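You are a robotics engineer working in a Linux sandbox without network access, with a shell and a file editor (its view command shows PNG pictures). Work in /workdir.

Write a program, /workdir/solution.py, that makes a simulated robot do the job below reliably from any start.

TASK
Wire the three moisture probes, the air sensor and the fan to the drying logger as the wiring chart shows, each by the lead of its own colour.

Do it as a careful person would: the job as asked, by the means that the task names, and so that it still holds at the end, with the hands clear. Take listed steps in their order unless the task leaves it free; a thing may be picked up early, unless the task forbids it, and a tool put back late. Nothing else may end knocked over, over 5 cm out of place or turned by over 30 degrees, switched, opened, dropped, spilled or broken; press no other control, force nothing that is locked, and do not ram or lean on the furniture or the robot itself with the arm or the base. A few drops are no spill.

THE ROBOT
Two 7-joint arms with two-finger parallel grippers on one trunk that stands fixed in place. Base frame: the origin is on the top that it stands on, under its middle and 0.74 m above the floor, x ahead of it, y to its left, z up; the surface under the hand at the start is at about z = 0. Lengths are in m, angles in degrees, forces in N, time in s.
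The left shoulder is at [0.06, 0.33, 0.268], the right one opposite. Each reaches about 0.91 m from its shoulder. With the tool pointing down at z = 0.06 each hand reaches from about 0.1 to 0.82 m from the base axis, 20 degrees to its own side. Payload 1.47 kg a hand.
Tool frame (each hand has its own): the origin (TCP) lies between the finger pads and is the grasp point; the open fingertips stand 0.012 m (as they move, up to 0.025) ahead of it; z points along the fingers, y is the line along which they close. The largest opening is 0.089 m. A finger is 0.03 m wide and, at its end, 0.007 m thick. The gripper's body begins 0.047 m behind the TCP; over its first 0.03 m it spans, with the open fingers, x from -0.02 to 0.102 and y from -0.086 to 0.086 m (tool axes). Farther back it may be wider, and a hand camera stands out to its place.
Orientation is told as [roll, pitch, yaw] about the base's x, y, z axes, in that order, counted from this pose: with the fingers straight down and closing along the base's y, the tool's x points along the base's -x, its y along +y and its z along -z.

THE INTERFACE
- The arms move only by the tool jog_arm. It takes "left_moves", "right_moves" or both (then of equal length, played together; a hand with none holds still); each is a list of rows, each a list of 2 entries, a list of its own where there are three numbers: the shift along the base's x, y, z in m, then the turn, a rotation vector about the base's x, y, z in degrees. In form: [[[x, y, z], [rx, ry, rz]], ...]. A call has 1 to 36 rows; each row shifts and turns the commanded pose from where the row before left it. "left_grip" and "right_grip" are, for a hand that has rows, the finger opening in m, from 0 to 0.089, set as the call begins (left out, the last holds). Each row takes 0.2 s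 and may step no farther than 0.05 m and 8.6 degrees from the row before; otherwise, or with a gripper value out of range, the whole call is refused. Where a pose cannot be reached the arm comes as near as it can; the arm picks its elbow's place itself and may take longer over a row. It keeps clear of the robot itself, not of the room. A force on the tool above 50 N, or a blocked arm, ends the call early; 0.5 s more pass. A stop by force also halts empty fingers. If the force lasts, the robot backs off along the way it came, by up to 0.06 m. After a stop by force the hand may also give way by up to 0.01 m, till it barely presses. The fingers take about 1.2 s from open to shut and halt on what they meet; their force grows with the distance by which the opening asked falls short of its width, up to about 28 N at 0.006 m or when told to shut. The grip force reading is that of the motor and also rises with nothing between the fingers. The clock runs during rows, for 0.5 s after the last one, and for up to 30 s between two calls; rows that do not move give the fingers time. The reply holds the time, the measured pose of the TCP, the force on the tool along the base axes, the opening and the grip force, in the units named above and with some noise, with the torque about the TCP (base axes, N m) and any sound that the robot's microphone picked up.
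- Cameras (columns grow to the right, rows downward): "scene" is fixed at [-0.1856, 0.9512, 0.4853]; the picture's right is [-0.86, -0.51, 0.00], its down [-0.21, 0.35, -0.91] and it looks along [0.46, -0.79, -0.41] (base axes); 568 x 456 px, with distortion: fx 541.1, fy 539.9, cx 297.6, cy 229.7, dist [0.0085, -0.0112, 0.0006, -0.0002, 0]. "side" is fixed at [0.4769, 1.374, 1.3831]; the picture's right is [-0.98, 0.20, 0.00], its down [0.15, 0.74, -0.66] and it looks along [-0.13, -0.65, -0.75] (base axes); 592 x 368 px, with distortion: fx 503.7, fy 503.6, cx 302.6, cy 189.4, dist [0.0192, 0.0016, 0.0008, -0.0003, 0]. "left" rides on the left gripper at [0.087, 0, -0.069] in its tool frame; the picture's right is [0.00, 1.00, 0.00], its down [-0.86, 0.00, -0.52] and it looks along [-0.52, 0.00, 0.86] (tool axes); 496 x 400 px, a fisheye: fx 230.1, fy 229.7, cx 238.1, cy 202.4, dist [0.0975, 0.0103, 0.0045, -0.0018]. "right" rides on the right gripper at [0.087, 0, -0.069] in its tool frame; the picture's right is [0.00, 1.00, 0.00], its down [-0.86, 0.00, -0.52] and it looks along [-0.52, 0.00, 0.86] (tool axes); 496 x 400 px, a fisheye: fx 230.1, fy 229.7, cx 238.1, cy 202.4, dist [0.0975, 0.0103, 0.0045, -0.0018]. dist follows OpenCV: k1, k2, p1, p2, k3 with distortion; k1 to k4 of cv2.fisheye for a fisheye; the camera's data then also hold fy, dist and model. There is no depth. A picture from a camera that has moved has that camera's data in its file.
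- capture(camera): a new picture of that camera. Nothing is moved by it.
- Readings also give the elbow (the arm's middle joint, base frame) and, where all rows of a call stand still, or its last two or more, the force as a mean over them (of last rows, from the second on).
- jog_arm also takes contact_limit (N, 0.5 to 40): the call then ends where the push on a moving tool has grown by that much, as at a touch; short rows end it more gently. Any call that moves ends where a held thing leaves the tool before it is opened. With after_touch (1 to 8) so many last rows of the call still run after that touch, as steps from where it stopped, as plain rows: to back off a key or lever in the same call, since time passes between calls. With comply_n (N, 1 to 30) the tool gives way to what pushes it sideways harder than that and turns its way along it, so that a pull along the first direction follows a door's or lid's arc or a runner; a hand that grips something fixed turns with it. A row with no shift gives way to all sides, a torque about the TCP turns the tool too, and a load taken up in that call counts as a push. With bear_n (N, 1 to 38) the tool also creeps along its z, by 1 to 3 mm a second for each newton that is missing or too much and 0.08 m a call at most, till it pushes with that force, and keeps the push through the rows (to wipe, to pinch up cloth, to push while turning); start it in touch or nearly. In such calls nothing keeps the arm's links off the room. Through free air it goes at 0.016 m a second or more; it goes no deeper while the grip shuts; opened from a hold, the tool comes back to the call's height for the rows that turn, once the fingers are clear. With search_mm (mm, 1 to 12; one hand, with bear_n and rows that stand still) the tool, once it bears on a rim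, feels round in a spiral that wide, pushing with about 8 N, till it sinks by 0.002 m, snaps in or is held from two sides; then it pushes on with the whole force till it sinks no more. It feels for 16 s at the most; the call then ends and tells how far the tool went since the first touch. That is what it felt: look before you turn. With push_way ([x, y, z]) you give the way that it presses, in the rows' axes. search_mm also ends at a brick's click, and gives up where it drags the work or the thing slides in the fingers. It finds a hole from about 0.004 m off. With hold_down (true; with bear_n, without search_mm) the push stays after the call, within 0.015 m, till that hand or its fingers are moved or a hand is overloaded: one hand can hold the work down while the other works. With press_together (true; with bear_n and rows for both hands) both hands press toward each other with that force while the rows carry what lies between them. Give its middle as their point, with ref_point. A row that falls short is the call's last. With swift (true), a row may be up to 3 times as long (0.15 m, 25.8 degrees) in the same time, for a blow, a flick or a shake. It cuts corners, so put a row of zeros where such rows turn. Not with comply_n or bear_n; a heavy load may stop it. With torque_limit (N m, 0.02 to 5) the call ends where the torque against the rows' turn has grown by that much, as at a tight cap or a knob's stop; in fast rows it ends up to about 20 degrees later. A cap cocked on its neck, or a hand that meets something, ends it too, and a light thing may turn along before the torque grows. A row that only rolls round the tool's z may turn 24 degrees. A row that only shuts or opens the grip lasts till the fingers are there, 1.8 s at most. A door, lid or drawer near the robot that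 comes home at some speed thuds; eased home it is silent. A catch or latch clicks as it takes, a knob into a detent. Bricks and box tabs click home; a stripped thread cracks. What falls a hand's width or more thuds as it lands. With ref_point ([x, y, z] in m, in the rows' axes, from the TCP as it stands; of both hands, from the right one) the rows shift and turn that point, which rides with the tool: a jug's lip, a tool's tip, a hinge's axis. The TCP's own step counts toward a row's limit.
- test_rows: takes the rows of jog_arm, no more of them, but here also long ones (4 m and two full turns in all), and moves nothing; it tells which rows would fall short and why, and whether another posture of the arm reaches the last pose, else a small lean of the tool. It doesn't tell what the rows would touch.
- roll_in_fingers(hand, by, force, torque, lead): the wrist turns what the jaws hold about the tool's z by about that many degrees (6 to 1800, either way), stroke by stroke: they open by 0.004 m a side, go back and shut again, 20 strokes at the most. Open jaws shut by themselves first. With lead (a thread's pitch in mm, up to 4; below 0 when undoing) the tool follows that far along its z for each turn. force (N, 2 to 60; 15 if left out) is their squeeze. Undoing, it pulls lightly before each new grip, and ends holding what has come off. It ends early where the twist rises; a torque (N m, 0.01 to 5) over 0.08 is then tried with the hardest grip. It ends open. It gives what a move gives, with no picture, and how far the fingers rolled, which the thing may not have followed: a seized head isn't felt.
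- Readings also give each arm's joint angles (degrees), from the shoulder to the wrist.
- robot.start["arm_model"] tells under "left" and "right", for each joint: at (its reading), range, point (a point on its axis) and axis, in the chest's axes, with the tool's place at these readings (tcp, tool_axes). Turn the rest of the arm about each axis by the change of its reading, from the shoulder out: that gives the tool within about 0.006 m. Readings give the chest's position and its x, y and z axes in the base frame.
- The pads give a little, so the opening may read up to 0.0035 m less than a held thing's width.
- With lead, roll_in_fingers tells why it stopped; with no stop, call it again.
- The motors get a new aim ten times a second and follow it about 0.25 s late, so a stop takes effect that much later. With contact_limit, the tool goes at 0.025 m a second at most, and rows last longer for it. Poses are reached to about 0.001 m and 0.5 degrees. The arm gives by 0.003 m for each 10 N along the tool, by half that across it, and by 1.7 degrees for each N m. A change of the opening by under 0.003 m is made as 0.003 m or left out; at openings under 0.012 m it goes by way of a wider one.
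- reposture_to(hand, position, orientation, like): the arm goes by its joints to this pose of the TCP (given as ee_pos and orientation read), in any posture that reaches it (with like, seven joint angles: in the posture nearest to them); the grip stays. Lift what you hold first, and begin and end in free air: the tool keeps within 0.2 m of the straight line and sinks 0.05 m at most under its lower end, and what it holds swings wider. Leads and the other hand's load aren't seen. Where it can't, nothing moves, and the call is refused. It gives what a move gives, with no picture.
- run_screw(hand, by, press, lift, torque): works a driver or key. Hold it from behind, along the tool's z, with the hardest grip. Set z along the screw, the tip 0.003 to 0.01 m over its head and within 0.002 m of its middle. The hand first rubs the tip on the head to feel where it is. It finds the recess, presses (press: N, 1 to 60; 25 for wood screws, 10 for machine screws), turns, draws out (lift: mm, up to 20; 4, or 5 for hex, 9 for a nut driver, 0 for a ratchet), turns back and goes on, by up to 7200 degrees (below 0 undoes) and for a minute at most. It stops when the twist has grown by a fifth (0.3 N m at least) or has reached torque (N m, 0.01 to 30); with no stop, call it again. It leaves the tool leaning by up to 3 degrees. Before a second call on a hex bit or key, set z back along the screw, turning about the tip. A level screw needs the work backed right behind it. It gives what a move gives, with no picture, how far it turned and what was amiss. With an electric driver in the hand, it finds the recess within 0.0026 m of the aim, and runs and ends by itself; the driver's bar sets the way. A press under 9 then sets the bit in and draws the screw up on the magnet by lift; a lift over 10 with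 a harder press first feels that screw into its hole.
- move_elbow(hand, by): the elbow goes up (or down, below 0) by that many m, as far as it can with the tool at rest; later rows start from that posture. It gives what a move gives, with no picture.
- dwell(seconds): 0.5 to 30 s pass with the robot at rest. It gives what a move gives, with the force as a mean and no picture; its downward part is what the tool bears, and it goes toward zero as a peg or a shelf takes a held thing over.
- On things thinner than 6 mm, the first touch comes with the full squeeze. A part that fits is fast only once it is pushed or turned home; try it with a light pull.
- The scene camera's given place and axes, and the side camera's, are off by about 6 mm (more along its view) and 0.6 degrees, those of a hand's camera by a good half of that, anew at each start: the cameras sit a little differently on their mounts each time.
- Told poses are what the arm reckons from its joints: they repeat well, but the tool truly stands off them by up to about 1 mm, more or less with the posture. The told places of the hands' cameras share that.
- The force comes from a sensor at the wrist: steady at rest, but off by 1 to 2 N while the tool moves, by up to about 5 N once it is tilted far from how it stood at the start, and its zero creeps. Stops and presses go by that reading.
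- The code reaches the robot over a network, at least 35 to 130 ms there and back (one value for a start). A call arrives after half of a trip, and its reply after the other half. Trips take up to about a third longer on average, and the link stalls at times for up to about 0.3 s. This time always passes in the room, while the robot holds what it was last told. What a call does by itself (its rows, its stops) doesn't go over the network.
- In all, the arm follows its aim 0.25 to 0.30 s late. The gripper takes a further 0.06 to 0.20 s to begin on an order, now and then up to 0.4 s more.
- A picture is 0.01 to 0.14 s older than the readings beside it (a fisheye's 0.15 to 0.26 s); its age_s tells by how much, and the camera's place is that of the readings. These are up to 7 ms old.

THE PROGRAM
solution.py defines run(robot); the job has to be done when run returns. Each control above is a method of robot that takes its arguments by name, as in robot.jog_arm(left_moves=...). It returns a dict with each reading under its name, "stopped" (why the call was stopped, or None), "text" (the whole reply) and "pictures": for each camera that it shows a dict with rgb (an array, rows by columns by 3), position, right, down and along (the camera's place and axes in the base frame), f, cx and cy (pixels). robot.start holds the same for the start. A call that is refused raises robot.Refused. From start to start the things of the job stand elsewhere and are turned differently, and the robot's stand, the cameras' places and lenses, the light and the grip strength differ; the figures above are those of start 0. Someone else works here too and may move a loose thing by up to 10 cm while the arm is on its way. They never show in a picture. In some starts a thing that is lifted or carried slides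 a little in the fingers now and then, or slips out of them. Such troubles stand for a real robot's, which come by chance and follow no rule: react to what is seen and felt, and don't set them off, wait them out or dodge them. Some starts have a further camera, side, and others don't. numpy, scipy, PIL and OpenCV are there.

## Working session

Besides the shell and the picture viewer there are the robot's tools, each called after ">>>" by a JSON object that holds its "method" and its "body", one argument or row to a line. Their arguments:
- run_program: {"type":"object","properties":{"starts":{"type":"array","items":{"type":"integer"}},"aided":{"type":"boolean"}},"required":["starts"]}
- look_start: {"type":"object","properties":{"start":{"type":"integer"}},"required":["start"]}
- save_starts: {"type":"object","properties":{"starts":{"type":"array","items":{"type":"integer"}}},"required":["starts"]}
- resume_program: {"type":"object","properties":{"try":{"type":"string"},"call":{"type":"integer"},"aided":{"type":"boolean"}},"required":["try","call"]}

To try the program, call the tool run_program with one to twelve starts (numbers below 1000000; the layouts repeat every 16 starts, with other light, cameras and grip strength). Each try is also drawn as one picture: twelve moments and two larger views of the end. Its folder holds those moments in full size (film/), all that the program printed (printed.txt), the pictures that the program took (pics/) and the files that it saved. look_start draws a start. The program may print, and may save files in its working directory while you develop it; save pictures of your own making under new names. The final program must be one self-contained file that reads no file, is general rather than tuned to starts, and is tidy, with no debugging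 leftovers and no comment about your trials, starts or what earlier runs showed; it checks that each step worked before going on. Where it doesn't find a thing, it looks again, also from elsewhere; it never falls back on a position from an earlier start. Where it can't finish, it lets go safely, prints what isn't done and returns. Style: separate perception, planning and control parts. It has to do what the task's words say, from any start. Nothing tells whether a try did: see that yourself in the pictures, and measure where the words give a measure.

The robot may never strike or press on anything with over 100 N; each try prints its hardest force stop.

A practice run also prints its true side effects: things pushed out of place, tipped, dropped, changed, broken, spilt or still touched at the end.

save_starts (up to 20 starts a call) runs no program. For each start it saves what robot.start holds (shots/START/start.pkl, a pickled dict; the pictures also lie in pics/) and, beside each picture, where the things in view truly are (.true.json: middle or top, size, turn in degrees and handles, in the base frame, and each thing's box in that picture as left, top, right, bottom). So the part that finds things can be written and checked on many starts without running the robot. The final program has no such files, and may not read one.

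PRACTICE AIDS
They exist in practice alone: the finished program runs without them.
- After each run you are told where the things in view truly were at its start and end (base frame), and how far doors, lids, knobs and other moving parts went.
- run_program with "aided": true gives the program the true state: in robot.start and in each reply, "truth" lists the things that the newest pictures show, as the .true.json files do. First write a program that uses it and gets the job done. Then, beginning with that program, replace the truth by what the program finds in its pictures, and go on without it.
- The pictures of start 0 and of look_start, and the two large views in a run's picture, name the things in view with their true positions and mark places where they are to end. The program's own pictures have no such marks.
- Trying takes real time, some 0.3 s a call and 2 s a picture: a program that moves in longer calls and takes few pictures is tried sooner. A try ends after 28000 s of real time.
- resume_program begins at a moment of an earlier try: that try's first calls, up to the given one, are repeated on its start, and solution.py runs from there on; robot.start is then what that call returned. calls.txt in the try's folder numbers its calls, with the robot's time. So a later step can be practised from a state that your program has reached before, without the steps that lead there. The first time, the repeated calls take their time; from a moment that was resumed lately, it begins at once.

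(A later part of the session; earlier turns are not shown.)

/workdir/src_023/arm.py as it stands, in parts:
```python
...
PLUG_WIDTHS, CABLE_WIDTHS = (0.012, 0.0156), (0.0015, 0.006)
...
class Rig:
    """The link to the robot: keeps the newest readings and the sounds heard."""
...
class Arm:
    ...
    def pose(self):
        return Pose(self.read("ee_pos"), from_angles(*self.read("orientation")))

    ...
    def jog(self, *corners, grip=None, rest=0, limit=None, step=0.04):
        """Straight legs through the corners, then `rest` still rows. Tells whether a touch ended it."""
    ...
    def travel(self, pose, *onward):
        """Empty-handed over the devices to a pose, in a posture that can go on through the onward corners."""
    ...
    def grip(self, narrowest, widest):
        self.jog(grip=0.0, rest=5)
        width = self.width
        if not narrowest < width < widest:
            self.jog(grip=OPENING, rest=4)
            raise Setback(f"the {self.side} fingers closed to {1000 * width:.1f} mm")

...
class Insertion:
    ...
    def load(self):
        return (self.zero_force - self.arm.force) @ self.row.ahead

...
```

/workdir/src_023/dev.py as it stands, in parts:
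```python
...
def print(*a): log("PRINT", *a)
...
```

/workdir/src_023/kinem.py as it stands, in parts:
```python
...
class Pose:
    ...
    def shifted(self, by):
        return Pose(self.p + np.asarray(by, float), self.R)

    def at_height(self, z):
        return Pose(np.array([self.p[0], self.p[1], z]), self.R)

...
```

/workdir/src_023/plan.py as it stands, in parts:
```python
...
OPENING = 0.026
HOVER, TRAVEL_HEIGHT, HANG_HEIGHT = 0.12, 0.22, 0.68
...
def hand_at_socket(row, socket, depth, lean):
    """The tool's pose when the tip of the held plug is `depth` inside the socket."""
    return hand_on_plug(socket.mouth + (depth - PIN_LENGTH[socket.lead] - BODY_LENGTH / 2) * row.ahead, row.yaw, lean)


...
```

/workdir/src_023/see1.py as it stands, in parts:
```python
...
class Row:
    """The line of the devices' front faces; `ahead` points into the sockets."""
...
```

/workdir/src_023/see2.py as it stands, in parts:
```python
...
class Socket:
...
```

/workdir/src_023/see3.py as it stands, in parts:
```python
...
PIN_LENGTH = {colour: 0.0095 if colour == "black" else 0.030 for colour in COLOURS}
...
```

View /workdir/runs/045_start1043/film.png

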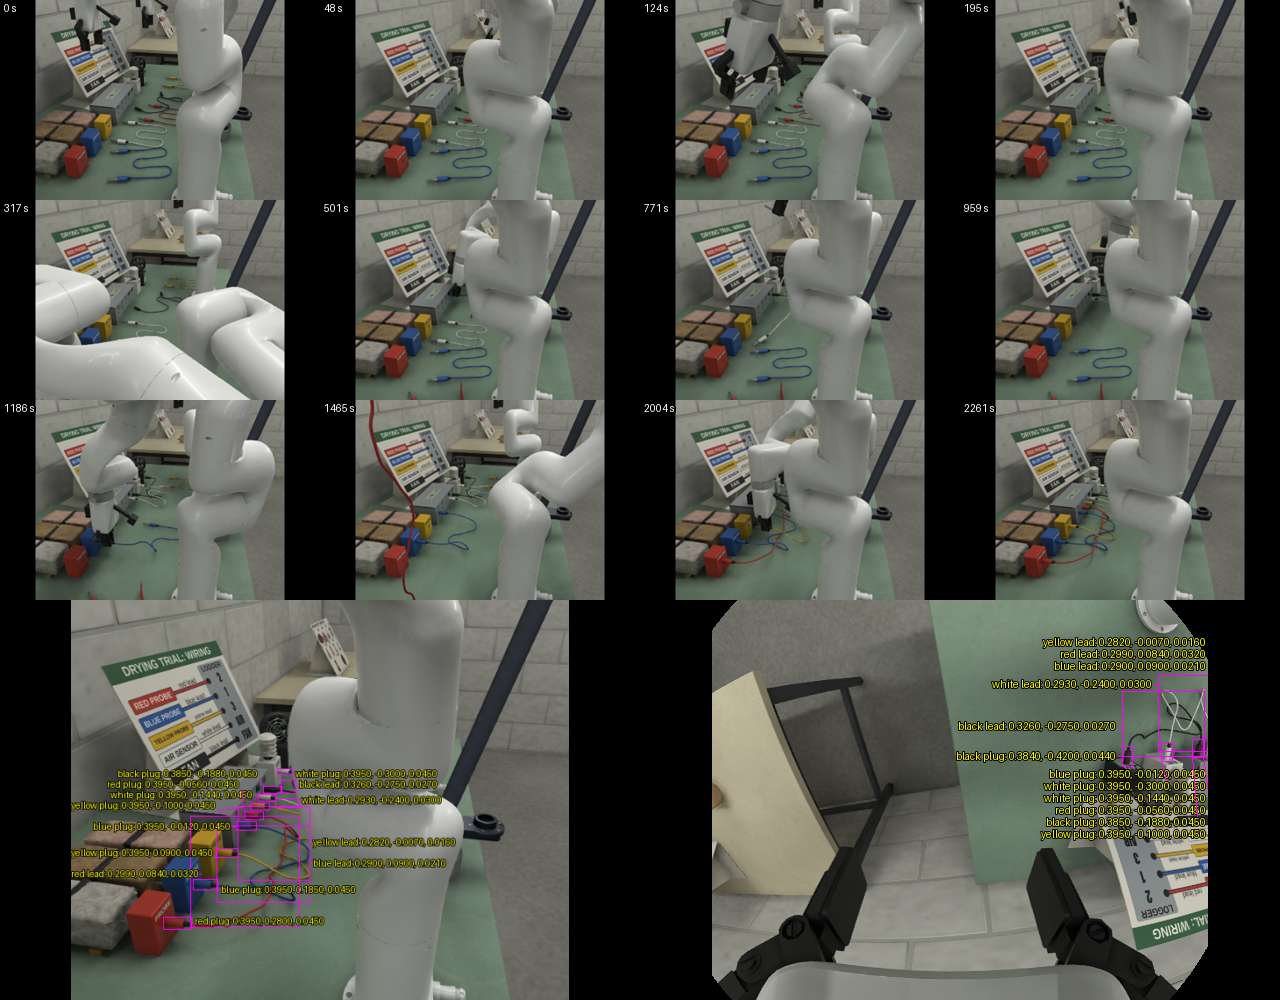

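```bash
cd /workdir && cat build.sh; cat x_rear3.py; cat x_p3.py; ls shots | head -5; ls runs/045_start1049/pics | sort -n | tail -12; ls runs/045_start1043/pics | sort -n | tail -12
```

```text
#!/bin/bash
# ./build.sh [dev] [extra.py]
cd /workdir
cat src/{head,kinem,see1,see2,see3,see4,plan,arm,job}.py > solution.py
[ "$1" = dev ] && cat src/dev.py >> solution.py
[ -n "$2" ] && cat "$2" >> solution.py
python3 -c "import ast;ast.parse(open('solution.py').read())" && wc -l solution.py
MODEL= {'arm_model': {'left': {'at': [75.47, -24.24, -50.58, 122.49, -19.25, 74.49, -147.17], 'range': [[-175.0, 175.0], [-116.0, 118.0], [-175.0, 175.0], [-3.0, 181.0], [-175.0, 175.0], [-95.0, 178.0], [-175.0, 175.0]], 'point': [[0.06, 0.33, 0.0], [0.06, 0.33, 0.0], [0.0298, 0.4464, 0.2672], [0.0767, 0.4272, 0.2809], [0.3841, 0.2588, 0.2589], [0.3841, 0.2588, 0.2589], [0.4477, 0.2177, 0.1617]], 'axis': [[0.0, 0.0, -1.0], [0.968, 0.2509, 0.0], [0.103, -0.3974, -0.9118], [0.438, 0.8412, -0.3171], [-0.8086, 0.5228, 0.2699], [0.5431, 0.8397, 0.0004], [0.0019, -0.0017, 1.0]], 'slides': [False, False, False, False, False, False, False], 'tcp': [0.4474, 0.218, 0.0119], 'tool_axes': [[-1.0, 0.0011, 0.0019], [0.0011, 1.0, 0.0017], [-0.0019, 0.0017, -1.0]]}, 'right': {'at': [60.61, -23.78, -22.26, 119.83, -8.91, 82.48, -138.69], 'range': [[-175.0, 175.0], [-116.0, 118.0], [-175.0, 175.0], [-3.0, 181.0], [-175.0, 175.0], [-95.0, 178.0], [-175.0, 175.0]], 'point': [[0.06, -0.33, 0.0], [0.06, -0.33, 0.0], [0.002, -0.433, 0.2682], [0.0412, -0.404, 0.2877], [0.3119, -0.1824, 0.3186], [0.3119, -0.1824, 0.3186], [0.369, -0.1324, 0.2216]], 'axis': [[0.0, 0.0, 1.0], [-0.8713, 0.4907, 0.0], [-0.1979, -0.3514, 0.9151], [-0.6363, 0.7562, 0.1528], [0.7453, 0.6537, -0.1314], [-0.6595, 0.7517, -0.0008], [0.0002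, -0.001, -1.0]], 'slides': [False, False, False, False, False, False, False], 'tcp': [0.369, -0.1326, 0.0718], 'tool_axes': [[-1.0, 0.0009, -0.0002], [0.0009, 1.0, -0.001], [0.0002, -0.001, -1.0]]}}, 'chest position': [0.0001, 0.0002, 0.2681], 'chest axes': [[1.0, 0.0004, 0.0], [-0.0004, 1.0, 0.0], [0.0, 0.0, 1.0]]}
_jog = Arm.jog
def _j(self, *a, **k):
    out = _jog(self, *a, **k); log("AIM", (self.aim.p * 1000).round(1), to_angles(self.aim.R).round(1), "POSE", (self.pose.p * 1000).round(1), to_angles(self.pose.R).round(1), "F", self.force.round(1), "T", self.read("torque"), self.width, self.read("finger_force")); return out
Arm.jog = _j
def run(robot):
    class R:
        Refused = robot.Refused
        start = {**robot.start, **MODEL}
        def __getattr__(s, k): return getattr(robot, k)
    rig = Rig(R()); arm = Arm(rig, "right"); arm.aim = arm.pose
    mouth = [0.4003, -0.3196, 0.0451]
    row = Row(np.array([mouth[0], 0.0, 0.0]), 0.0); socket = Socket(np.array(mouth), "black", None, "black")
    at_mouth = hand_at_socket(row, socket, 0.0, 22.0).shifted(0.0003 * UP)
    def truth():
        t = robot.capture(camera="right").get("truth", [])
        log("PRINT truth", [(x["centre"], x["yaw"], x["tilt"]) for x in t if x["name"] == "black plug"])
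    try:
        for k in range(8):
            log("MOVE", k); log("TAKEN")
            socket.state = "empty"
            arm.settle(at_mouth.shifted(-STAND_OFF * row.ahead))
            ins = Insertion(arm, row, socket, at_mouth)
            ins.seat(hand_behind_plug(row, socket, 22.0))
            log("PRINT state", socket.state, ins.snapped)
            arm.jog(grip=OPENING, rest=4)
            truth()
            if k == 7: break
            arm.jog(hand_at_socket(row, socket, PIN_LENGTH["black"] + 0.002, 22.0), limit=4.0, rest=3)
            arm.grip(*PLUG_WIDTHS)
            n = len(rig.sounds)
            for _ in range(20):
                arm.jog(Pose(arm.aim.p - 0.002 * row.ahead + 0.7 * (0.0676 - arm.pose.p[2]) * UP, arm.aim.R), rest=2)
                if len(rig.sounds) > n: break
            arm.jog(hand_at_socket(row, socket, -STAND_OFF, 22.0), step=0.002, rest=3)
            truth()
            at_mouth = hand_at_socket(row, socket, 0.0, 22.0)
    except Exception: log(traceback.format_exc())
    arm.let_go()
MODEL= {'arm_model': {'left': {'at': [75.47, -24.24, -50.58, 122.49, -19.25, 74.49, -147.17], 'range': [[-175.0, 175.0], [-116.0, 118.0], [-175.0, 175.0], [-3.0, 181.0], [-175.0, 175.0], [-95.0, 178.0], [-175.0, 175.0]], 'point': [[0.06, 0.33, 0.0], [0.06, 0.33, 0.0], [0.0298, 0.4464, 0.2672], [0.0767, 0.4272, 0.2809], [0.3841, 0.2588, 0.2589], [0.3841, 0.2588, 0.2589], [0.4477, 0.2177, 0.1617]], 'axis': [[0.0, 0.0, -1.0], [0.968, 0.2509, 0.0], [0.103, -0.3974, -0.9118], [0.438, 0.8412, -0.3171], [-0.8086, 0.5228, 0.2699], [0.5431, 0.8397, 0.0004], [0.0019, -0.0017, 1.0]], 'slides': [False, False, False, False, False, False, False], 'tcp': [0.4474, 0.218, 0.0119], 'tool_axes': [[-1.0, 0.0011, 0.0019], [0.0011, 1.0, 0.0017], [-0.0019, 0.0017, -1.0]]},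 'right': {'at': [60.61, -23.78, -22.26, 119.83, -8.91, 82.48, -138.69], 'range': [[-175.0, 175.0], [-116.0, 118.0], [-175.0, 175.0], [-3.0, 181.0], [-175.0, 175.0], [-95.0, 178.0], [-175.0, 175.0]], 'point': [[0.06, -0.33, 0.0], [0.06, -0.33, 0.0], [0.002, -0.433, 0.2682], [0.0412, -0.404, 0.2877], [0.3119, -0.1824, 0.3186], [0.3119, -0.1824, 0.3186], [0.369, -0.1324, 0.2216]], 'axis': [[0.0, 0.0, 1.0], [-0.8713, 0.4907, 0.0], [-0.1979, -0.3514, 0.9151], [-0.6363, 0.7562, 0.1528], [0.7453, 0.6537, -0.1314], [-0.6595, 0.7517, -0.0008], [0.0002, -0.001, -1.0]], 'slides': [False, False, False, False, False, False, False], 'tcp': [0.369, -0.1326, 0.0718], 'tool_axes': [[-1.0, 0.0009, -0.0002], [0.0009, 1.0, -0.001], [0.0002, -0.001, -1.0]]}}, 'chest position': [0.0001, 0.0002, 0.2681], 'chest axes': [[1.0, 0.0004, 0.0], [-0.0004, 1.0, 0.0], [0.0, 0.0, 1.0]]}
MOUNT=[0.0004399689465788624, -0.0023702546385703334, -0.0010026460938862803, -0.04386961795000741, -0.18484526979073418, 0.1465902667582811]
ROW=([0.40007395625664033, 0.0, 0.0],-0.1248011861095333)
SOCK=[([0.4012970783126552, 0.3799195172943943, 0.04468917228734865], 'red', 'red'), ([0.4012006797099138, 0.2846224519621061, 0.04467076665089448], 'blue', 'blue'), ([0.40027723489483774, 0.18951931226087865, 0.04499259151578295], 'yellow', 'yellow'), ([0.39989871912410635, 0.08741213563584416, 0.045125999929923735], 'logger', 'blue'), ([0.3998284304834914, 0.043407909990838885, 0.04522383874628415], 'logger', 'red'), ([0.399824393847979, -0.0006669487389094848, 0.04512448026071856], 'logger', 'yellow'), ([0.3997138086214334, -0.04456223720580208, 0.045191206912699546], 'logger', 'white'), ([0.39963998881005597, -0.08872374685404484, 0.04507663345505031], 'logger', 'black'), ([0.39966906292017723, -0.20064558561377166, 0.045071405440987394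], 'white', 'white'), ([0.4001082855566129, -0.32059712979001487, 0.04477091820013197], 'black', 'black')]
_jog = Arm.jog
def _j(self, *a, **k):
    out = _jog(self, *a, **k); log("AIM", (self.aim.p * 1000).round(1), to_angles(self.aim.R).round(1), "POSE", (self.pose.p * 1000).round(1), to_angles(self.pose.R).round(1), "F", self.force.round(1), "T", self.read("torque"), self.width, self.read("finger_force")); return out
Arm.jog = _j

def setup(robot):
    class R:
        Refused = robot.Refused
        start = {**robot.start, **MODEL}
        def __getattr__(s, k): return getattr(robot, k)
    job = Job(R()); arm = job.arms[1]; arm.mount = np.array(MOUNT); job.at_work = [arm]
    row = Row(np.array(ROW[0]), ROW[1]); sockets = [Socket(np.array(m), d, None, l) for m, d, l in SOCK]
    for s in sockets: s.state = "home"
    sockets[-1].state = "empty"
    job.bench = Bench(row, sockets, [a.chain.shoulder for a in job.arms])
    def truth(tag=""):
        t = robot.capture(camera="right").get("truth", [])
        log("PRINT truth", tag, [(x["centre"], x["yaw"], x["tilt"], x["foot_top_z"]) for x in t if x["name"] == "black plug" and x["centre"][1] < -0.1])
    return job, arm, row, sockets[-1], truth
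def run(robot):
    job, arm, row, socket, truth = setup(robot)
    try:
        log("MOVE x")
        plug = Plug("black", np.array([0.287, -0.215, BODY_RADIUS]), 12.0, 0.9)
        move = Move("plug in", "black", hand_on_plug(plug.centre, 12.0, 22.0), 22.0, [], 0.0, plug, socket, arm)
        higher = job.take_plug(move)
        arm.creep([arm.aim.at_height(0.08)], 5.0)
        at_mouth = hand_at_socket(row, socket, 0.0, 22.0).shifted((higher + 0.0015) * UP)
        arm.creep([at_mouth.shifted(-0.04 * row.ahead)], 5.0)
        arm.settle(at_mouth.shifted(-STAND_OFF * row.ahead))
        truth("in front")
        _wrap(Insertion, "push", lambda out, i, *a: truth("pushed"))
        Insertion(arm, row, socket, at_mouth).seat(hand_behind_plug(row, socket, 22.0))
    except Exception: log(traceback.format_exc())
    arm.let_go(); truth("end " + socket.state)
0
1
10
100
101
1091_left.json
1091_left.png
1140_left.json
1140_left.png
1144_left.json
1144_left.png
1149_left.json
1149_left.png
1153_left.json
1153_left.png
1160_right.json
1160_right.png
1092_right.json
1092_right.png
1140_right.json
1140_right.png
1144_right.json
1144_right.png
1150_right.json
1150_right.png
1158_left.json
1158_left.png
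1163_left.json
1163_left.png
```

>>> {"method": "save_starts", "body": {
  "starts": [1043,1049]
}}

```text
shots/1043: start.pkl, pics/000_scene.true.json, pics/000_right.true.json, pics/000_left.true.json, pics/000_side.true.json
shots/1049: start.pkl, pics/000_scene.true.json, pics/000_right.true.json, pics/000_left.true.json, pics/000_side.true.json
```

```bash
cd /workdir && cat > mkpull.py <<'EOF'
import pickle, sys
start, side, y, lean = sys.argv[1], sys.argv[2], float(sys.argv[3]), float(sys.argv[4])
s = pickle.load(open(f"shots/{start}/start.pkl", "rb"))
model = {k: s[k] for k in ("arm_model", "chest position", "chest axes")}
open("x_pull.py", "w").write(f'''MODEL={model!r}
def run(robot):
    import builtins
    class R:
        Refused = robot.Refused
        start = {{**robot.start, **MODEL}}
        def __getattr__(s, k): return getattr(robot, k)
    rig = Rig(R()); arm = Arm(rig, "{side}")
    row = Row(np.array([0.4, 0.0, 0.0]), 0.0); socket = Socket(np.array([0.4, {y}, 0.045]), "black", None, "black")
    grasp = hand_at_socket(row, socket, PIN_LENGTH["black"] - 0.001, {lean})
    try:
        arm.jog(grip=OPENING, rest=1)
        arm.travel(grasp.at_height(HOVER), grasp)
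        arm.jog(grasp, limit=3.0, rest=3)
        zero = arm.force
        arm.grip(*PLUG_WIDTHS)
        pulls = []
        for k in range(30):
            arm.jog(arm.aim.shifted(-0.0004 * row.ahead), rest=3)
            pulls.append((round(1000 * (grasp.p[0] - arm.pose.p[0]), 1), round(float((arm.force - zero)[0]), 1)))
            if rig.sounds: break
        builtins.print("pull (mm, N):", [(float(a), b) for a, b in pulls], rig.sounds)
    except Exception: builtins.print(traceback.format_exc()[-600:])
''')
EOF
python3 mkpull.py 1043 right -0.42 22.0 && ./build.sh dev x_pull.py
```

```text
1723 solution.py
```

>>> {"method": "resume_program", "body": {
  "try": "runs/045_start1043",
  "call": 1090
}}

```text
start 1043: the program ran to its end; ended at 2315 s after 37 calls; force stops 0; side effects: dt black lead b is still touched; picture: runs/047_start1043/film.png
truly, at the start (base frame, m): blue lead middle [0.21, 0.203, 0.003]; blue plug middle [0.284, 0.295, 0.007], turned -71.0 degrees; blue plug middle [0.326, 0.176, 0.007], turned -71.0 degrees; white lead middle [0.251, 0.058, 0.003]; white plug middle [0.349, 0.124, 0.007], turned -88.0 degrees; white plug middle [0.353, -0.002, 0.007], turned -88.0 degrees; red lead middle [0.189, -0.093, 0.003]; red plug middle [0.294, -0.039, 0.007], turned -95.0 degrees; red plug middle [0.283, -0.165, 0.007], turned -95.0 degrees; black lead middle [0.244, -0.211, 0.004]; black plug middle [0.352, -0.12, 0.007], turned -120.0 degrees; black plug middle [0.28, -0.3, 0.007], turned -161.0 degrees; yellow lead middle [0.165, -0.469, 0.003]; yellow plug middle [0.265, -0.406, 0.007], turned -90.0 degrees; yellow plug middle [0.265, -0.532, 0.007], turned -90.0 degrees; wiring chart middle [0.619, -0.297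, 0.169], turned -99.0 degrees
truly, at the end (base frame, m): blue lead middle [0.286, 0.088, 0.02]; blue plug middle [0.395, -0.012, 0.045], turned 90.0 degrees; blue plug middle [0.395, 0.185, 0.045], turned -90.0 degrees; white lead middle [0.289, -0.24, 0.028]; white plug middle [0.385, -0.3, 0.044], turned -90.0 degrees; white plug middle [0.395, -0.144, 0.045], turned -90.0 degrees; red lead middle [0.302, 0.083, 0.032]; red plug middle [0.395, 0.28, 0.045], turned -90.0 degrees; red plug middle [0.395, -0.056, 0.045], turned 90.0 degrees; black lead middle [0.327, -0.275, 0.027]; black plug middle [0.385, -0.188, 0.045], turned -90.0 degrees; black plug middle [0.384, -0.42, 0.047], turned 90.0 degrees; yellow lead middle [0.281, -0.015, 0.022]; yellow plug middle [0.395, 0.09, 0.045], turned -90.0 degrees; yellow plug middle [0.395, -0.1, 0.045], turned -90.0 degrees; wiring chart middle [0.619, -0.297, 0.169], turned -99.0 degrees
pull (mm, N): [(0.3, -0.1), (0.3, -0.1), (0.4, 3.0), (0.4, 2.9), (0.4, 2.8), (0.5, 4.8), (0.5, 4.7), (0.6, 6.2), (0.6, 6.3), (0.7, 6.2), (0.8, 7.5), (0.8, 8.0), (0.8, 7.9), (0.9, 10.1), (0.9, 10.0), (0.9, 9.9), (1.0, 12.1), (1.0, 12.8), (1.1, 12.7), (1.2, 15.2), (1.2, 14.7), (1.3, 14.7), (1.4, 18.0), (1.4, 18.0), (1.5, 22.1), (1.6, 22.0), (1.6, 21.6), (1.7, 21.3), (2.3, 23.6), (2.3, 23.2)] []
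```

```bash
cd /workdir && ls runs | tail -4 && ls runs/047_start1043 runs/047_start1043/film && cut -c1-200 runs/047_start1043/log.txt | head -12; cp x_pull.py x_pull_1043.py; cat > x_still.py <<'EOF'
def run(robot):
    robot.dwell(seconds=0.5)
EOF
./build.sh dev x_still.py
```

```text
045_start1052
045_start1053
045_start1054
047_start1043
runs/047_start1043:
calls.txt
film
film.png
log.txt
printed.txt
solution.py

runs/047_start1043/film:
00_0s.png
01_48s.png
02_124s.png
03_195s.png
04_317s.png
05_501s.png
06_770s.png
07_955s.png
08_1178s.png
09_1454s.png
10_1989s.png
11_2315s.png
    jog r 2260.4 [0.2701, -0.7997, 0.3999] [0.1, 0.1, -9.8] F [0.35, 1.02, -0.8] w 0.026 [-55, 10, -13, 76, 2, 94, 122] {'right_grip': 0.026}  
    rep r 2262.3 [0.3257, -0.5916, 0.3023] [0.2, -11.9, -4.4] F [0.3, 1.3, -1.0] w 0.026 [-45, -28, -4, 134, 7, 66, 134]   
    rep r 2263.7 [0.3633, -0.4545, 0.2365] [0.1, -20.0, -1.0] F [0.5, 1.4, -0.3] w 0.026 [-36, -44, 8, 158, 20, 50, 141]   
    rep r 2264.6 [0.372, -0.4199, 0.2199] [-0.1, -22.0, 0.1] F [0.2, 1.1, -0.4] w 0.026 [-32, -47, 12, 162, 24, 45, 144]   
    jog r 2266.3 [0.3712, -0.4199, 0.12] [0.0, -22.0, 0.1] F [0.56, 1.15, -0.92] w 0.026 [-25, -31, 12, 172, 34, 20, 136]   
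    jog r 2269.6 [0.3714, -0.4203, 0.0679] [0.0, -22.0, 0.0] F [0.31, 1.2, -0.66] w 0.026 [-6, -15, -1, 171, 52, 3, 120] {'contact_limit': 3.0}  
    jog r 2271.9 [0.3714, -0.4203, 0.0679] [0.0, -22.0, 0.0] F [0.21, 1.29, -0.57] w 0.0139 [-6, -15, -1, 171, 52, 3, 120] {'right_grip': 0.0}  
    jog r 2273.3 [0.3714, -0.4203, 0.0679] [0.0, -22.0, 0.0] F [0.2, 1.22, -0.58] w 0.0139 [-6, -15, -1, 171, 52, 3, 120]   
    jog r 2274.8 [0.3714, -0.4203, 0.0679] [0.0, -22.0, 0.0] F [0.25, 1.19, -0.58] w 0.0139 [-6, -15, -1, 171, 52, 3, 120]   
    jog r 2276.2 [0.3713, -0.4202, 0.068] [-0.1, -22.1, -0.1] F [3.31, -0.54, -0.64] w 0.0139 [-6, -15, -1, 171, 53, 3, 120]   
    jog r 2277.7 [0.3713, -0.4202, 0.068] [-0.1, -22.1, -0.1] F [3.22, -0.48, -0.63] w 0.0139 [-6, -15, -1, 171, 53, 3, 120]   
    jog r 2279.1 [0.3713, -0.4201, 0.0681] [-0.1, -22.1, -0.1] F [3.15, -0.43, -0.64] w 0.0139 [-6, -15, -1, 171, 53, 3, 120]   
1702 solution.py
```

>>> {"method": "resume_program", "body": {
  "try": "runs/045_start1043",
  "call": 1090
}}

```text
start 1043: the program ran to its end; ended at 2260 s after 1 calls; force stops 0; side effects: none; picture: runs/048_start1043/film.png
truly, at the start (base frame, m): blue lead middle [0.21, 0.203, 0.003]; blue plug middle [0.284, 0.295, 0.007], turned -71.0 degrees; blue plug middle [0.326, 0.176, 0.007], turned -71.0 degrees; white lead middle [0.251, 0.058, 0.003]; white plug middle [0.349, 0.124, 0.007], turned -88.0 degrees; white plug middle [0.353, -0.002, 0.007], turned -88.0 degrees; red lead middle [0.189, -0.093, 0.003]; red plug middle [0.294, -0.039, 0.007], turned -95.0 degrees; red plug middle [0.283, -0.165, 0.007], turned -95.0 degrees; black lead middle [0.244, -0.211, 0.004]; black plug middle [0.352, -0.12, 0.007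], turned -120.0 degrees; black plug middle [0.28, -0.3, 0.007], turned -161.0 degrees; yellow lead middle [0.165, -0.469, 0.003]; yellow plug middle [0.265, -0.406, 0.007], turned -90.0 degrees; yellow plug middle [0.265, -0.532, 0.007], turned -90.0 degrees; wiring chart middle [0.619, -0.297, 0.169], turned -99.0 degrees
truly, at the end (base frame, m): blue lead middle [0.286, 0.088, 0.02]; blue plug middle [0.395, -0.012, 0.045], turned 90.0 degrees; blue plug middle [0.395, 0.185, 0.045], turned -90.0 degrees; white lead middle [0.289, -0.24, 0.028]; white plug middle [0.385, -0.3, 0.044], turned -90.0 degrees; white plug middle [0.395, -0.144, 0.045], turned -90.0 degrees; red lead middle [0.302, 0.083, 0.032]; red plug middle [0.395, 0.28, 0.045], turned -90.0 degrees; red plug middle [0.395, -0.056, 0.045], turned 90.0 degrees; black lead middle [0.326, -0.275, 0.027]; black plug middle [0.385, -0.188, 0.045], turned -90.0 degrees; black plug middle [0.384, -0.42, 0.044], turned 89.0 degrees; yellow lead middle [0.281, -0.015, 0.022]; yellow plug middle [0.395, 0.09, 0.045], turned -90.0 degrees; yellow plug middle [0.395, -0.1, 0.045], turned -90.0 degrees
```

```bash
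cd /workdir && python3 mkpull.py 1049 left 0.112 0.0 && sed -i 's/for k in range(30)/for k in range(16)/' x_pull.py && ./build.sh dev x_pull.py
```

```text
1723 solution.py
```

>>> {"method": "resume_program", "body": {
  "try": "runs/045_start1049",
  "call": 1092
}}

```text
start 1049: the program ran to its end; ended at 2209 s after 23 calls; force stops 0; side effects: dt black lead b is still touched; picture: runs/049_start1049/film.png
truly, at the start (base frame, m): blue lead middle [0.136, 0.578, 0.003]; blue plug middle [0.254, 0.584, 0.007], turned -119.0 degrees; blue plug middle [0.193, 0.474, 0.007], turned -119.0 degrees; white lead middle [0.23, 0.369, 0.003]; white plug middle [0.328, 0.435, 0.007], turned -88.0 degrees; white plug middle [0.332, 0.309, 0.007], turned -88.0 degrees; red lead middle [0.219, 0.095, 0.003]; red plug middle [0.318, 0.159, 0.007], turned -90.0 degrees; red plug middle [0.32, 0.032, 0.007], turned -89.0 degrees; black lead middle [0.265, 0.127, 0.004]; black plug middle [0.348, 0.201, 0.007], turned -83.0 degrees; black plug middle [0.362, 0.074, 0.007], turned -84.0 degrees; yellow lead middle [0.138, -0.115, 0.003]; yellow plug middle [0.246, -0.065, 0.007], turned -97.0 degrees; yellow plug middle [0.229, -0.19, 0.007], turned -97.0 degrees; wiring chart middle [0.633, 0.026, 0.169], turned -84.0 degrees
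truly, at the end (base frame, m): blue lead middle [0.297, 0.355, 0.027]; blue plug middle [0.395, 0.485, 0.045], turned -90.0 degrees; blue plug middle [0.391, 0.288, 0.045], turned 90.0 degrees; white lead middle [0.208, 0.102, 0.022]; white plug middle [0.238, -0.015, 0.007], turned 72.0 degrees; white plug middle [0.395, 0.156, 0.045], turned -90.0 degrees; red lead middle [0.232, 0.118, 0.016]; red plug middle [0.312, 0.005, 0.007], turned 89.0 degrees; red plug middle [0.395, 0.244, 0.045], turned -90.0 degrees; black lead middle [0.279, -0.004, 0.022]; black plug middle [0.385, -0.12, 0.045], turned 90.0 degrees; black plug middle [0.371, 0.113, 0.044], turned -90.0 degrees; yellow lead middle [0.29, 0.315, 0.026]; yellow plug middle [0.395, 0.2, 0.045], turned -90.0 degrees; yellow plug middle [0.394, 0.39, 0.045], turned -90.0 degrees; wiring chart middle [0.633, 0.026, 0.169], turned -84.0 degrees
pull (mm, N): [(0.1, -0.7), (0.8, 1.5), (0.9, 0.7), (0.9, 0.5), (1.9, -0.0), (2.0, -0.0), (3.0, -0.1), (3.0, -0.1), (3.0, -0.1), (3.8, -0.1), (3.8, -0.1), (4.2, -0.1), (5.1, -0.1), (5.1, -0.1), (6.0, -0.1), (6.0, -0.2)] []
```

```bash
cd /workdir && cp final_023.py solution.py && md5sum solution.py runs/045_start1049/solution.py
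```

```text
9e28947fabe109f493ee0b743915c6c7  solution.py
9e28947fabe109f493ee0b743915c6c7  runs/045_start1049/solution.py
```

```bash
cd /workdir && cat > seq.py <<'EOF'
import sys, json, glob, re
import numpy as np
run = sys.argv[1]
calls = [l.split() for l in open(run + "/calls.txt")]
print(len(calls), set(c[3] for c in calls))
fs = sorted(glob.glob(run + "/pics/*.json"), key=lambda f: int(re.search(r"/(\d+)_", f[f.index("/pics"):]).group(1)))
print(json.load(open(fs[-1])).keys())
for f in fs:
    j = json.load(open(f))
    if j["position"][2] < 0.24: print(f.split("/")[-1], np.round(j["position"], 3), j.get("time"))
EOF
python3 seq.py runs/045_start1049; python3 seq.py runs/044_start1040 | head -12; grep -c . runs/044_start1040/calls.txt
```

```text
1092 {'jog_arm', 'capture', 'reposture_to'}
dict_keys(['position', 'right', 'down', 'along', 'f', 'cx', 'cy', 'fy', 'dist', 'model', 'age_s'])
059_right.json [0.2   0.018 0.175] None
066_right.json [ 0.2   -0.213  0.175] None
072_right.json [0.2   0.117 0.174] None
084_left.json [0.201 0.673 0.175] None
091_left.json [0.201 0.456 0.175] None
096_left.json [0.2   0.369 0.175] None
100_left.json [0.2   0.152 0.176] None
105_left.json [0.201 0.065 0.176] None
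112_left.json [ 0.201 -0.152  0.176] None
155_left.json [0.228 0.435 0.189] None
224_left.json [0.166 0.636 0.189] None
332_left.json [0.172 0.631 0.19 ] None
425_left.json [ 0.145 -0.051  0.189] None
512_left.json [0.172 0.003 0.19 ] None
606_left.json [0.219 0.03  0.189] None
697_left.json [ 0.192 -0.009  0.189] None
789_left.json [0.268 0.062 0.189] None
875_right.json [ 0.158 -0.038  0.152] None
940_left.json [0.222 0.645 0.189] None
996_left.json [0.196 0.19  0.189] None
1091_left.json [0.127 0.001 0.166] None
1796 {'jog_arm', 'capture', 'reposture_to'}
dict_keys(['position', 'right', 'down', 'along', 'f', 'cx', 'cy', 'fy', 'dist', 'model', 'age_s'])
062_right.json [0.2   0.02  0.174] None
070_right.json [ 0.2   -0.21   0.175] None
076_right.json [0.2   0.118 0.176] None
088_left.json [0.2   0.674 0.175] None
095_left.json [0.2   0.458 0.176] None
100_left.json [0.2   0.37  0.176] None
104_left.json [0.2   0.154 0.175] None
109_left.json [0.2   0.067 0.175] None
116_left.json [ 0.2   -0.15   0.176] None
160_left.json [0.214 0.264 0.189] None
1796
```

```bash
cd /workdir && cat > seq.py <<'EOF'
import sys, json, glob, re
import numpy as np
run = sys.argv[1]
calls = [l.split() for l in open(run + "/calls.txt")]
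t = np.array([float(c[1]) for c in calls]); kinds = [c[3] for c in calls]
fs = sorted([f for f in glob.glob(run + "/pics/*.json") if "/000_" not in f], key=lambda f: int(re.search(r"/(\d+)_", f[f.index("/pics"):]).group(1)))
caps = [i for i, k in enumerate(kinds) if k == "capture"]
print(len(caps), len(fs))
for n, (i, f) in enumerate(zip(caps, fs)):
    j = json.load(open(f))
    if j["position"][2] < 0.2 and t[i] > 150 and n + 1 < len(caps):
        seg = range(i + 1, caps[n + 1])
        print(f.split("/")[-1], np.round(j["position"], 3), "t", t[i], "\n   ", " ".join(("r" if kinds[k][0] == "r" else "%.1f" % (t[k] - t[k - 1])) for k in seg[-34:]))
EOF
python3 seq.py runs/045_start1049; echo; python3 seq.py runs/044_start1040 | grep -A1 "t 18[67]\|t 106\|t 122\|t 12[45]"; sed -n 1725,1752p runs/044_start1040/log.txt | grep -v ^AIM | cut -c1-170
```

```text
94 94
155_left.json [0.228 0.435 0.189] t 189.1 
    1.5 4.0 1.8 1.0 2.2 5.8 6.4 6.6 6.7 6.6 6.6 r 6.0 6.5 6.7 6.7 3.6 4.0 1.9 1.0 0.9 1.8 1.3 1.6 r 1.2
224_left.json [0.166 0.636 0.189] t 341.3 
    1.4 1.4 1.3 1.4 1.4 1.3 1.4 1.4 1.4 1.3 1.4 1.4 1.4 1.3 1.4 1.4 1.3 1.4 1.4 1.4 1.3 1.4 1.4 1.3 1.4 1.4 0.9 2.2 1.0 1.5 1.0 1.6 r 1.1
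332_left.json [0.172 0.631 0.19 ] t 542.1 
    1.4 1.3 1.4 1.4 1.3 1.4 1.4 1.4 1.3 1.4 1.4 1.3 1.4 1.4 1.4 1.3 1.4 1.4 1.4 1.3 1.4 1.4 1.4 1.3 1.0 1.8 1.0 1.3 1.1 1.6 1.4 r r 1.2
425_left.json [ 0.145 -0.051  0.189] t 712.4 
    1.6 1.4 2.0 4.0 1.1 1.4 1.2 1.3 1.4 1.4 1.4 1.3 1.4 1.4 1.3 1.4 1.4 1.4 1.4 1.3 1.4 1.4 1.3 1.4 1.4 1.3 1.0 1.8 1.0 1.3 1.0 1.6 r 1.2
512_left.json [0.172 0.003 0.19 ] t 895.9 
    1.4 1.4 1.4 1.3 1.4 1.4 1.4 1.3 1.4 1.4 1.3 1.4 1.4 1.3 1.4 1.4 1.4 1.3 1.4 1.4 1.4 1.3 1.4 1.4 0.9 1.8 1.0 1.4 0.9 1.6 1.5 r r 1.2
606_left.json [0.219 0.03  0.189] t 1068.2 
    1.2 1.4 1.2 1.3 1.4 1.4 1.4 1.3 1.4 1.4 1.4 1.4 1.3 1.4 1.4 1.4 1.3 1.4 1.4 1.3 1.4 1.4 1.4 1.3 1.4 1.4 0.9 2.2 1.0 1.4 1.0 1.5 r 1.1
697_left.json [ 0.192 -0.009  0.189] t 1263.2 
    1.3 1.2 1.4 1.4 1.3 1.4 1.4 1.3 1.4 1.4 1.3 1.4 1.4 1.4 1.3 1.4 1.4 1.4 1.3 1.4 1.4 1.5 1.4 1.3 1.0 1.6 1.0 1.3 1.0 1.6 1.7 r r 1.2
789_left.json [0.268 0.062 0.189] t 1439.2 
    1.2 1.4 1.3 1.4 1.4 1.3 1.2 1.4 1.4 1.3 1.5 1.3 1.4 1.4 1.3 1.4 1.4 1.4 1.3 1.4 1.4 1.4 1.4 1.3 1.4 1.4 0.9 1.6 1.0 1.4 0.9 1.6 r 1.1
875_right.json [ 0.158 -0.038  0.152] t 1622.8 
    1.0 2.0 4.4 5.4 2.6 1.4 2.0 3.3 1.2 1.3 1.4 1.4 1.4 1.3 1.2 1.4 1.3 1.4 1.5 1.3 1.4 1.4 1.4 1.3 1.4 1.0 1.8 0.9 1.4 1.0 1.5 r r 1.1
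940_left.json [0.222 0.645 0.189] t 1730.7 
    1.4 4.0 1.9 1.0 2.2 5.6 6.4 6.7 6.7 r 6.7 5.3 4.1 2.0 1.2 0.9 1.8 1.2 1.6 r 1.2
996_left.json [0.196 0.19  0.189] t 1856.2 
    1.2 1.3 1.4 1.4 1.4 1.3 1.4 1.4 1.3 1.4 1.4 1.4 1.3 1.4 1.4 1.3 1.4 1.4 1.4 1.3 1.4 1.4 1.4 1.3 1.4 1.4 0.9 2.0 1.0 1.4 0.9 1.7 r 1.2
1091_left.json [0.127 0.001 0.166] t 2057.9 
    1.2 1.3 1.4 1.4 1.3 1.4 1.4 1.4 1.3 1.4 1.4 1.3 1.4 1.4 1.3 1.4 1.4 1.4 1.3 1.4 1.4 1.3 1.4 1.4 1.3 1.4 1.0 1.8 0.9 1.4 1.1 1.7 r 1.1

611_left.json [0.146 0.116 0.189] t 1066.6 
    6.9 6.9 4.4 1.4 2.0 3.0 1.2 1.5 1.4 1.4 1.4 1.4 1.5 1.4 1.2 1.4 1.4 1.6 1.4 1.4 1.5 1.4 1.4 1.4 1.4 1.5 1.0 2.2 1.0 1.5 1.1 1.6 r 1.2
691_right.json [ 0.153 -0.003  0.151] t 1248.0 
    1.4 1.0 1.9 2.5 2.7 2.8 1.2 1.4 1.4 1.5 1.4 1.4 1.4 1.4 1.5 1.4 1.4 1.5 1.4 1.4 1.4 1.5 1.4 1.4 1.4 1.4 0.8 1.1 2.0 1.0 1.6 r r 1.2
--
1037_right.json [0.131 0.088 0.189] t 1873.3 
    1.4 1.5 1.4 1.4 1.4 1.2 1.5 1.4 1.4 1.4 1.4 1.4 1.5 1.4 1.4 1.4 1.5 1.4 1.4 1.4 1.5 1.4 1.4 1.4 1.4 1.4 1.0 1.9 1.0 1.4 1.0 1.6 r 1.2
    jog r 1980.5 [0.3774, 0.1125, 0.0643] [-0.3, 0.1, 0.1] F [-19.23, -1.83, 0.92] w 0.0141 [50, 27, 5, 110, -3, 44, -123]   
    jog r 1982.0 [0.3776, 0.1126, 0.0643] [-0.4, 0.2, 0.1] F [-21.99, -2.75, 2.28] w 0.0141 [50, 27, 5, 110, -3, 44, -123]   
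    jog r 1983.4 [0.3776, 0.1124, 0.0643] [0.0, 0.1, 0.2] F [-20.4, 0.45, -0.71] w 0.0141 [50, 26, 5, 110, -3, 44, -124]   
    jog r 1984.8 [0.378, 0.1125, 0.0643] [-0.2, 0.2, 0.1] F [-23.86, -2.47, 2.4] w 0.0141 [50, 27, 5, 110, -3, 44, -124]   
    jog r 1986.2 [0.3779, 0.1124, 0.0641] [0.2, -0.3, 0.0] F [-22.05, -0.58, -0.61] w 0.0141 [50, 26, 5, 111, -3, 43, -123]   
    jog r 1987.7 [0.378, 0.1124, 0.0641] [0.1, -0.1, 0.1] F [-25.33, -1.75, 1.06] w 0.0141 [50, 26, 5, 110, -3, 43, -124]   
    jog r 1989.1 [0.378, 0.1124, 0.0641] [0.1, -0.1, 0.1] F [-25.45, -1.75, 1.1] w 0.0141 [50, 26, 5, 110, -3, 43, -124]   
    jog r 1990.5 [0.3822, 0.1123, 0.0641] [0.1, -0.3, 0.2] F [-20.16, 1.94, -3.21] w 0.0141 [49, 27, 5, 110, -4, 43, -124]   ['heard: snap']
    jog r 1991.9 [0.3822, 0.1124, 0.0641] [0.0, -0.3, 0.0] F [-20.35, -0.73, -0.48] w 0.0141 [49, 27, 5, 110, -4, 43, -124]   
    jog r 1993.4 [0.3822, 0.1125, 0.0642] [-0.1, -0.2, 0.0] F [-24.27, -2.63, 2.86] w 0.0141 [49, 27, 5, 110, -4, 44, -124]   
    jog r 1994.8 [0.3823, 0.1125, 0.0642] [-0.1, 0.0, 0.0] F [-23.51, -1.77, 1.1] w 0.0141 [49, 27, 5, 110, -3, 44, -124]   
    jog r 1996.2 [0.3824, 0.1124, 0.0643] [0.0, 0.1, 0.0] F [-24.52, -0.6, -0.46] w 0.0141 [49, 27, 5, 110, -3, 44, -124]   
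    jog r 1997.6 [0.3824, 0.1124, 0.0643] [0.0, 0.1, 0.0] F [-26.35, -0.4, -0.13] w 0.0141 [49, 27, 5, 110, -3, 44, -124]   
    jog r 1999.0 [0.3824, 0.1124, 0.0643] [0.0, 0.1, 0.0] F [-26.37, -0.36, -0.13] w 0.0141 [49, 27, 5, 110, -3, 44, -124]   
```

View /workdir/runs/045_start1042/film.png

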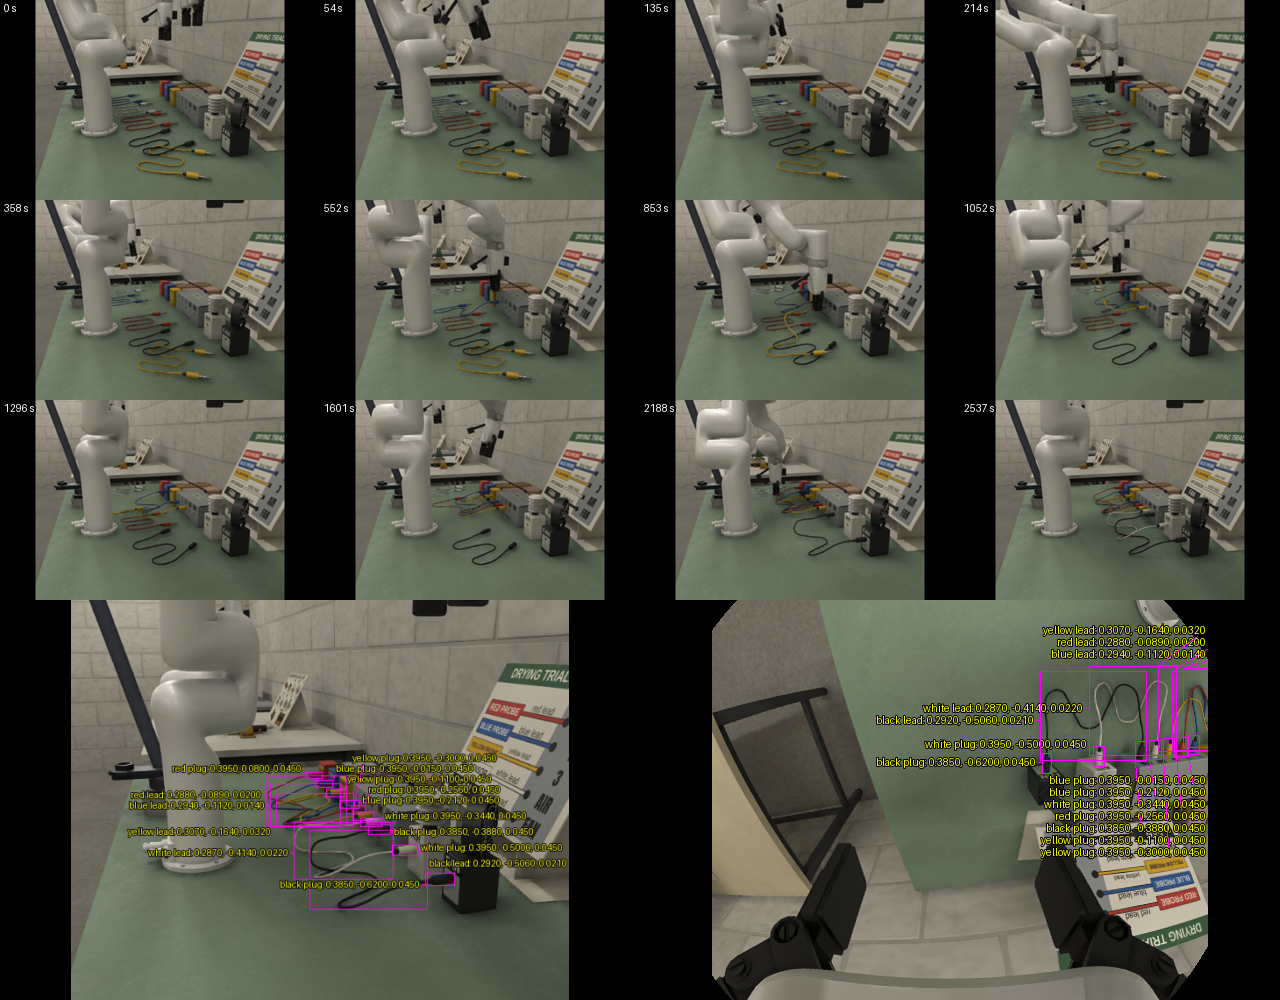

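```bash
cd /workdir && md5sum solution.py final_023.py runs/045_start*/solution.py | cut -c1-32 | sort | uniq -c; grep -c "_LOG\|pickle\|MODEL=" solution.py; cat runs/045_start*/printed.txt | sort | uniq -c
```

```text
     14 9e28947fabe109f493ee0b743915c6c7
0
      4 A view is left out: reposture_to was refused: it found no way there; nothing moved.
     12 All five leads are plugged in as the chart shows.
      1 Trying again: the right arm fell short.
      1 Trying again: the yellow plug did not find its socket.
```

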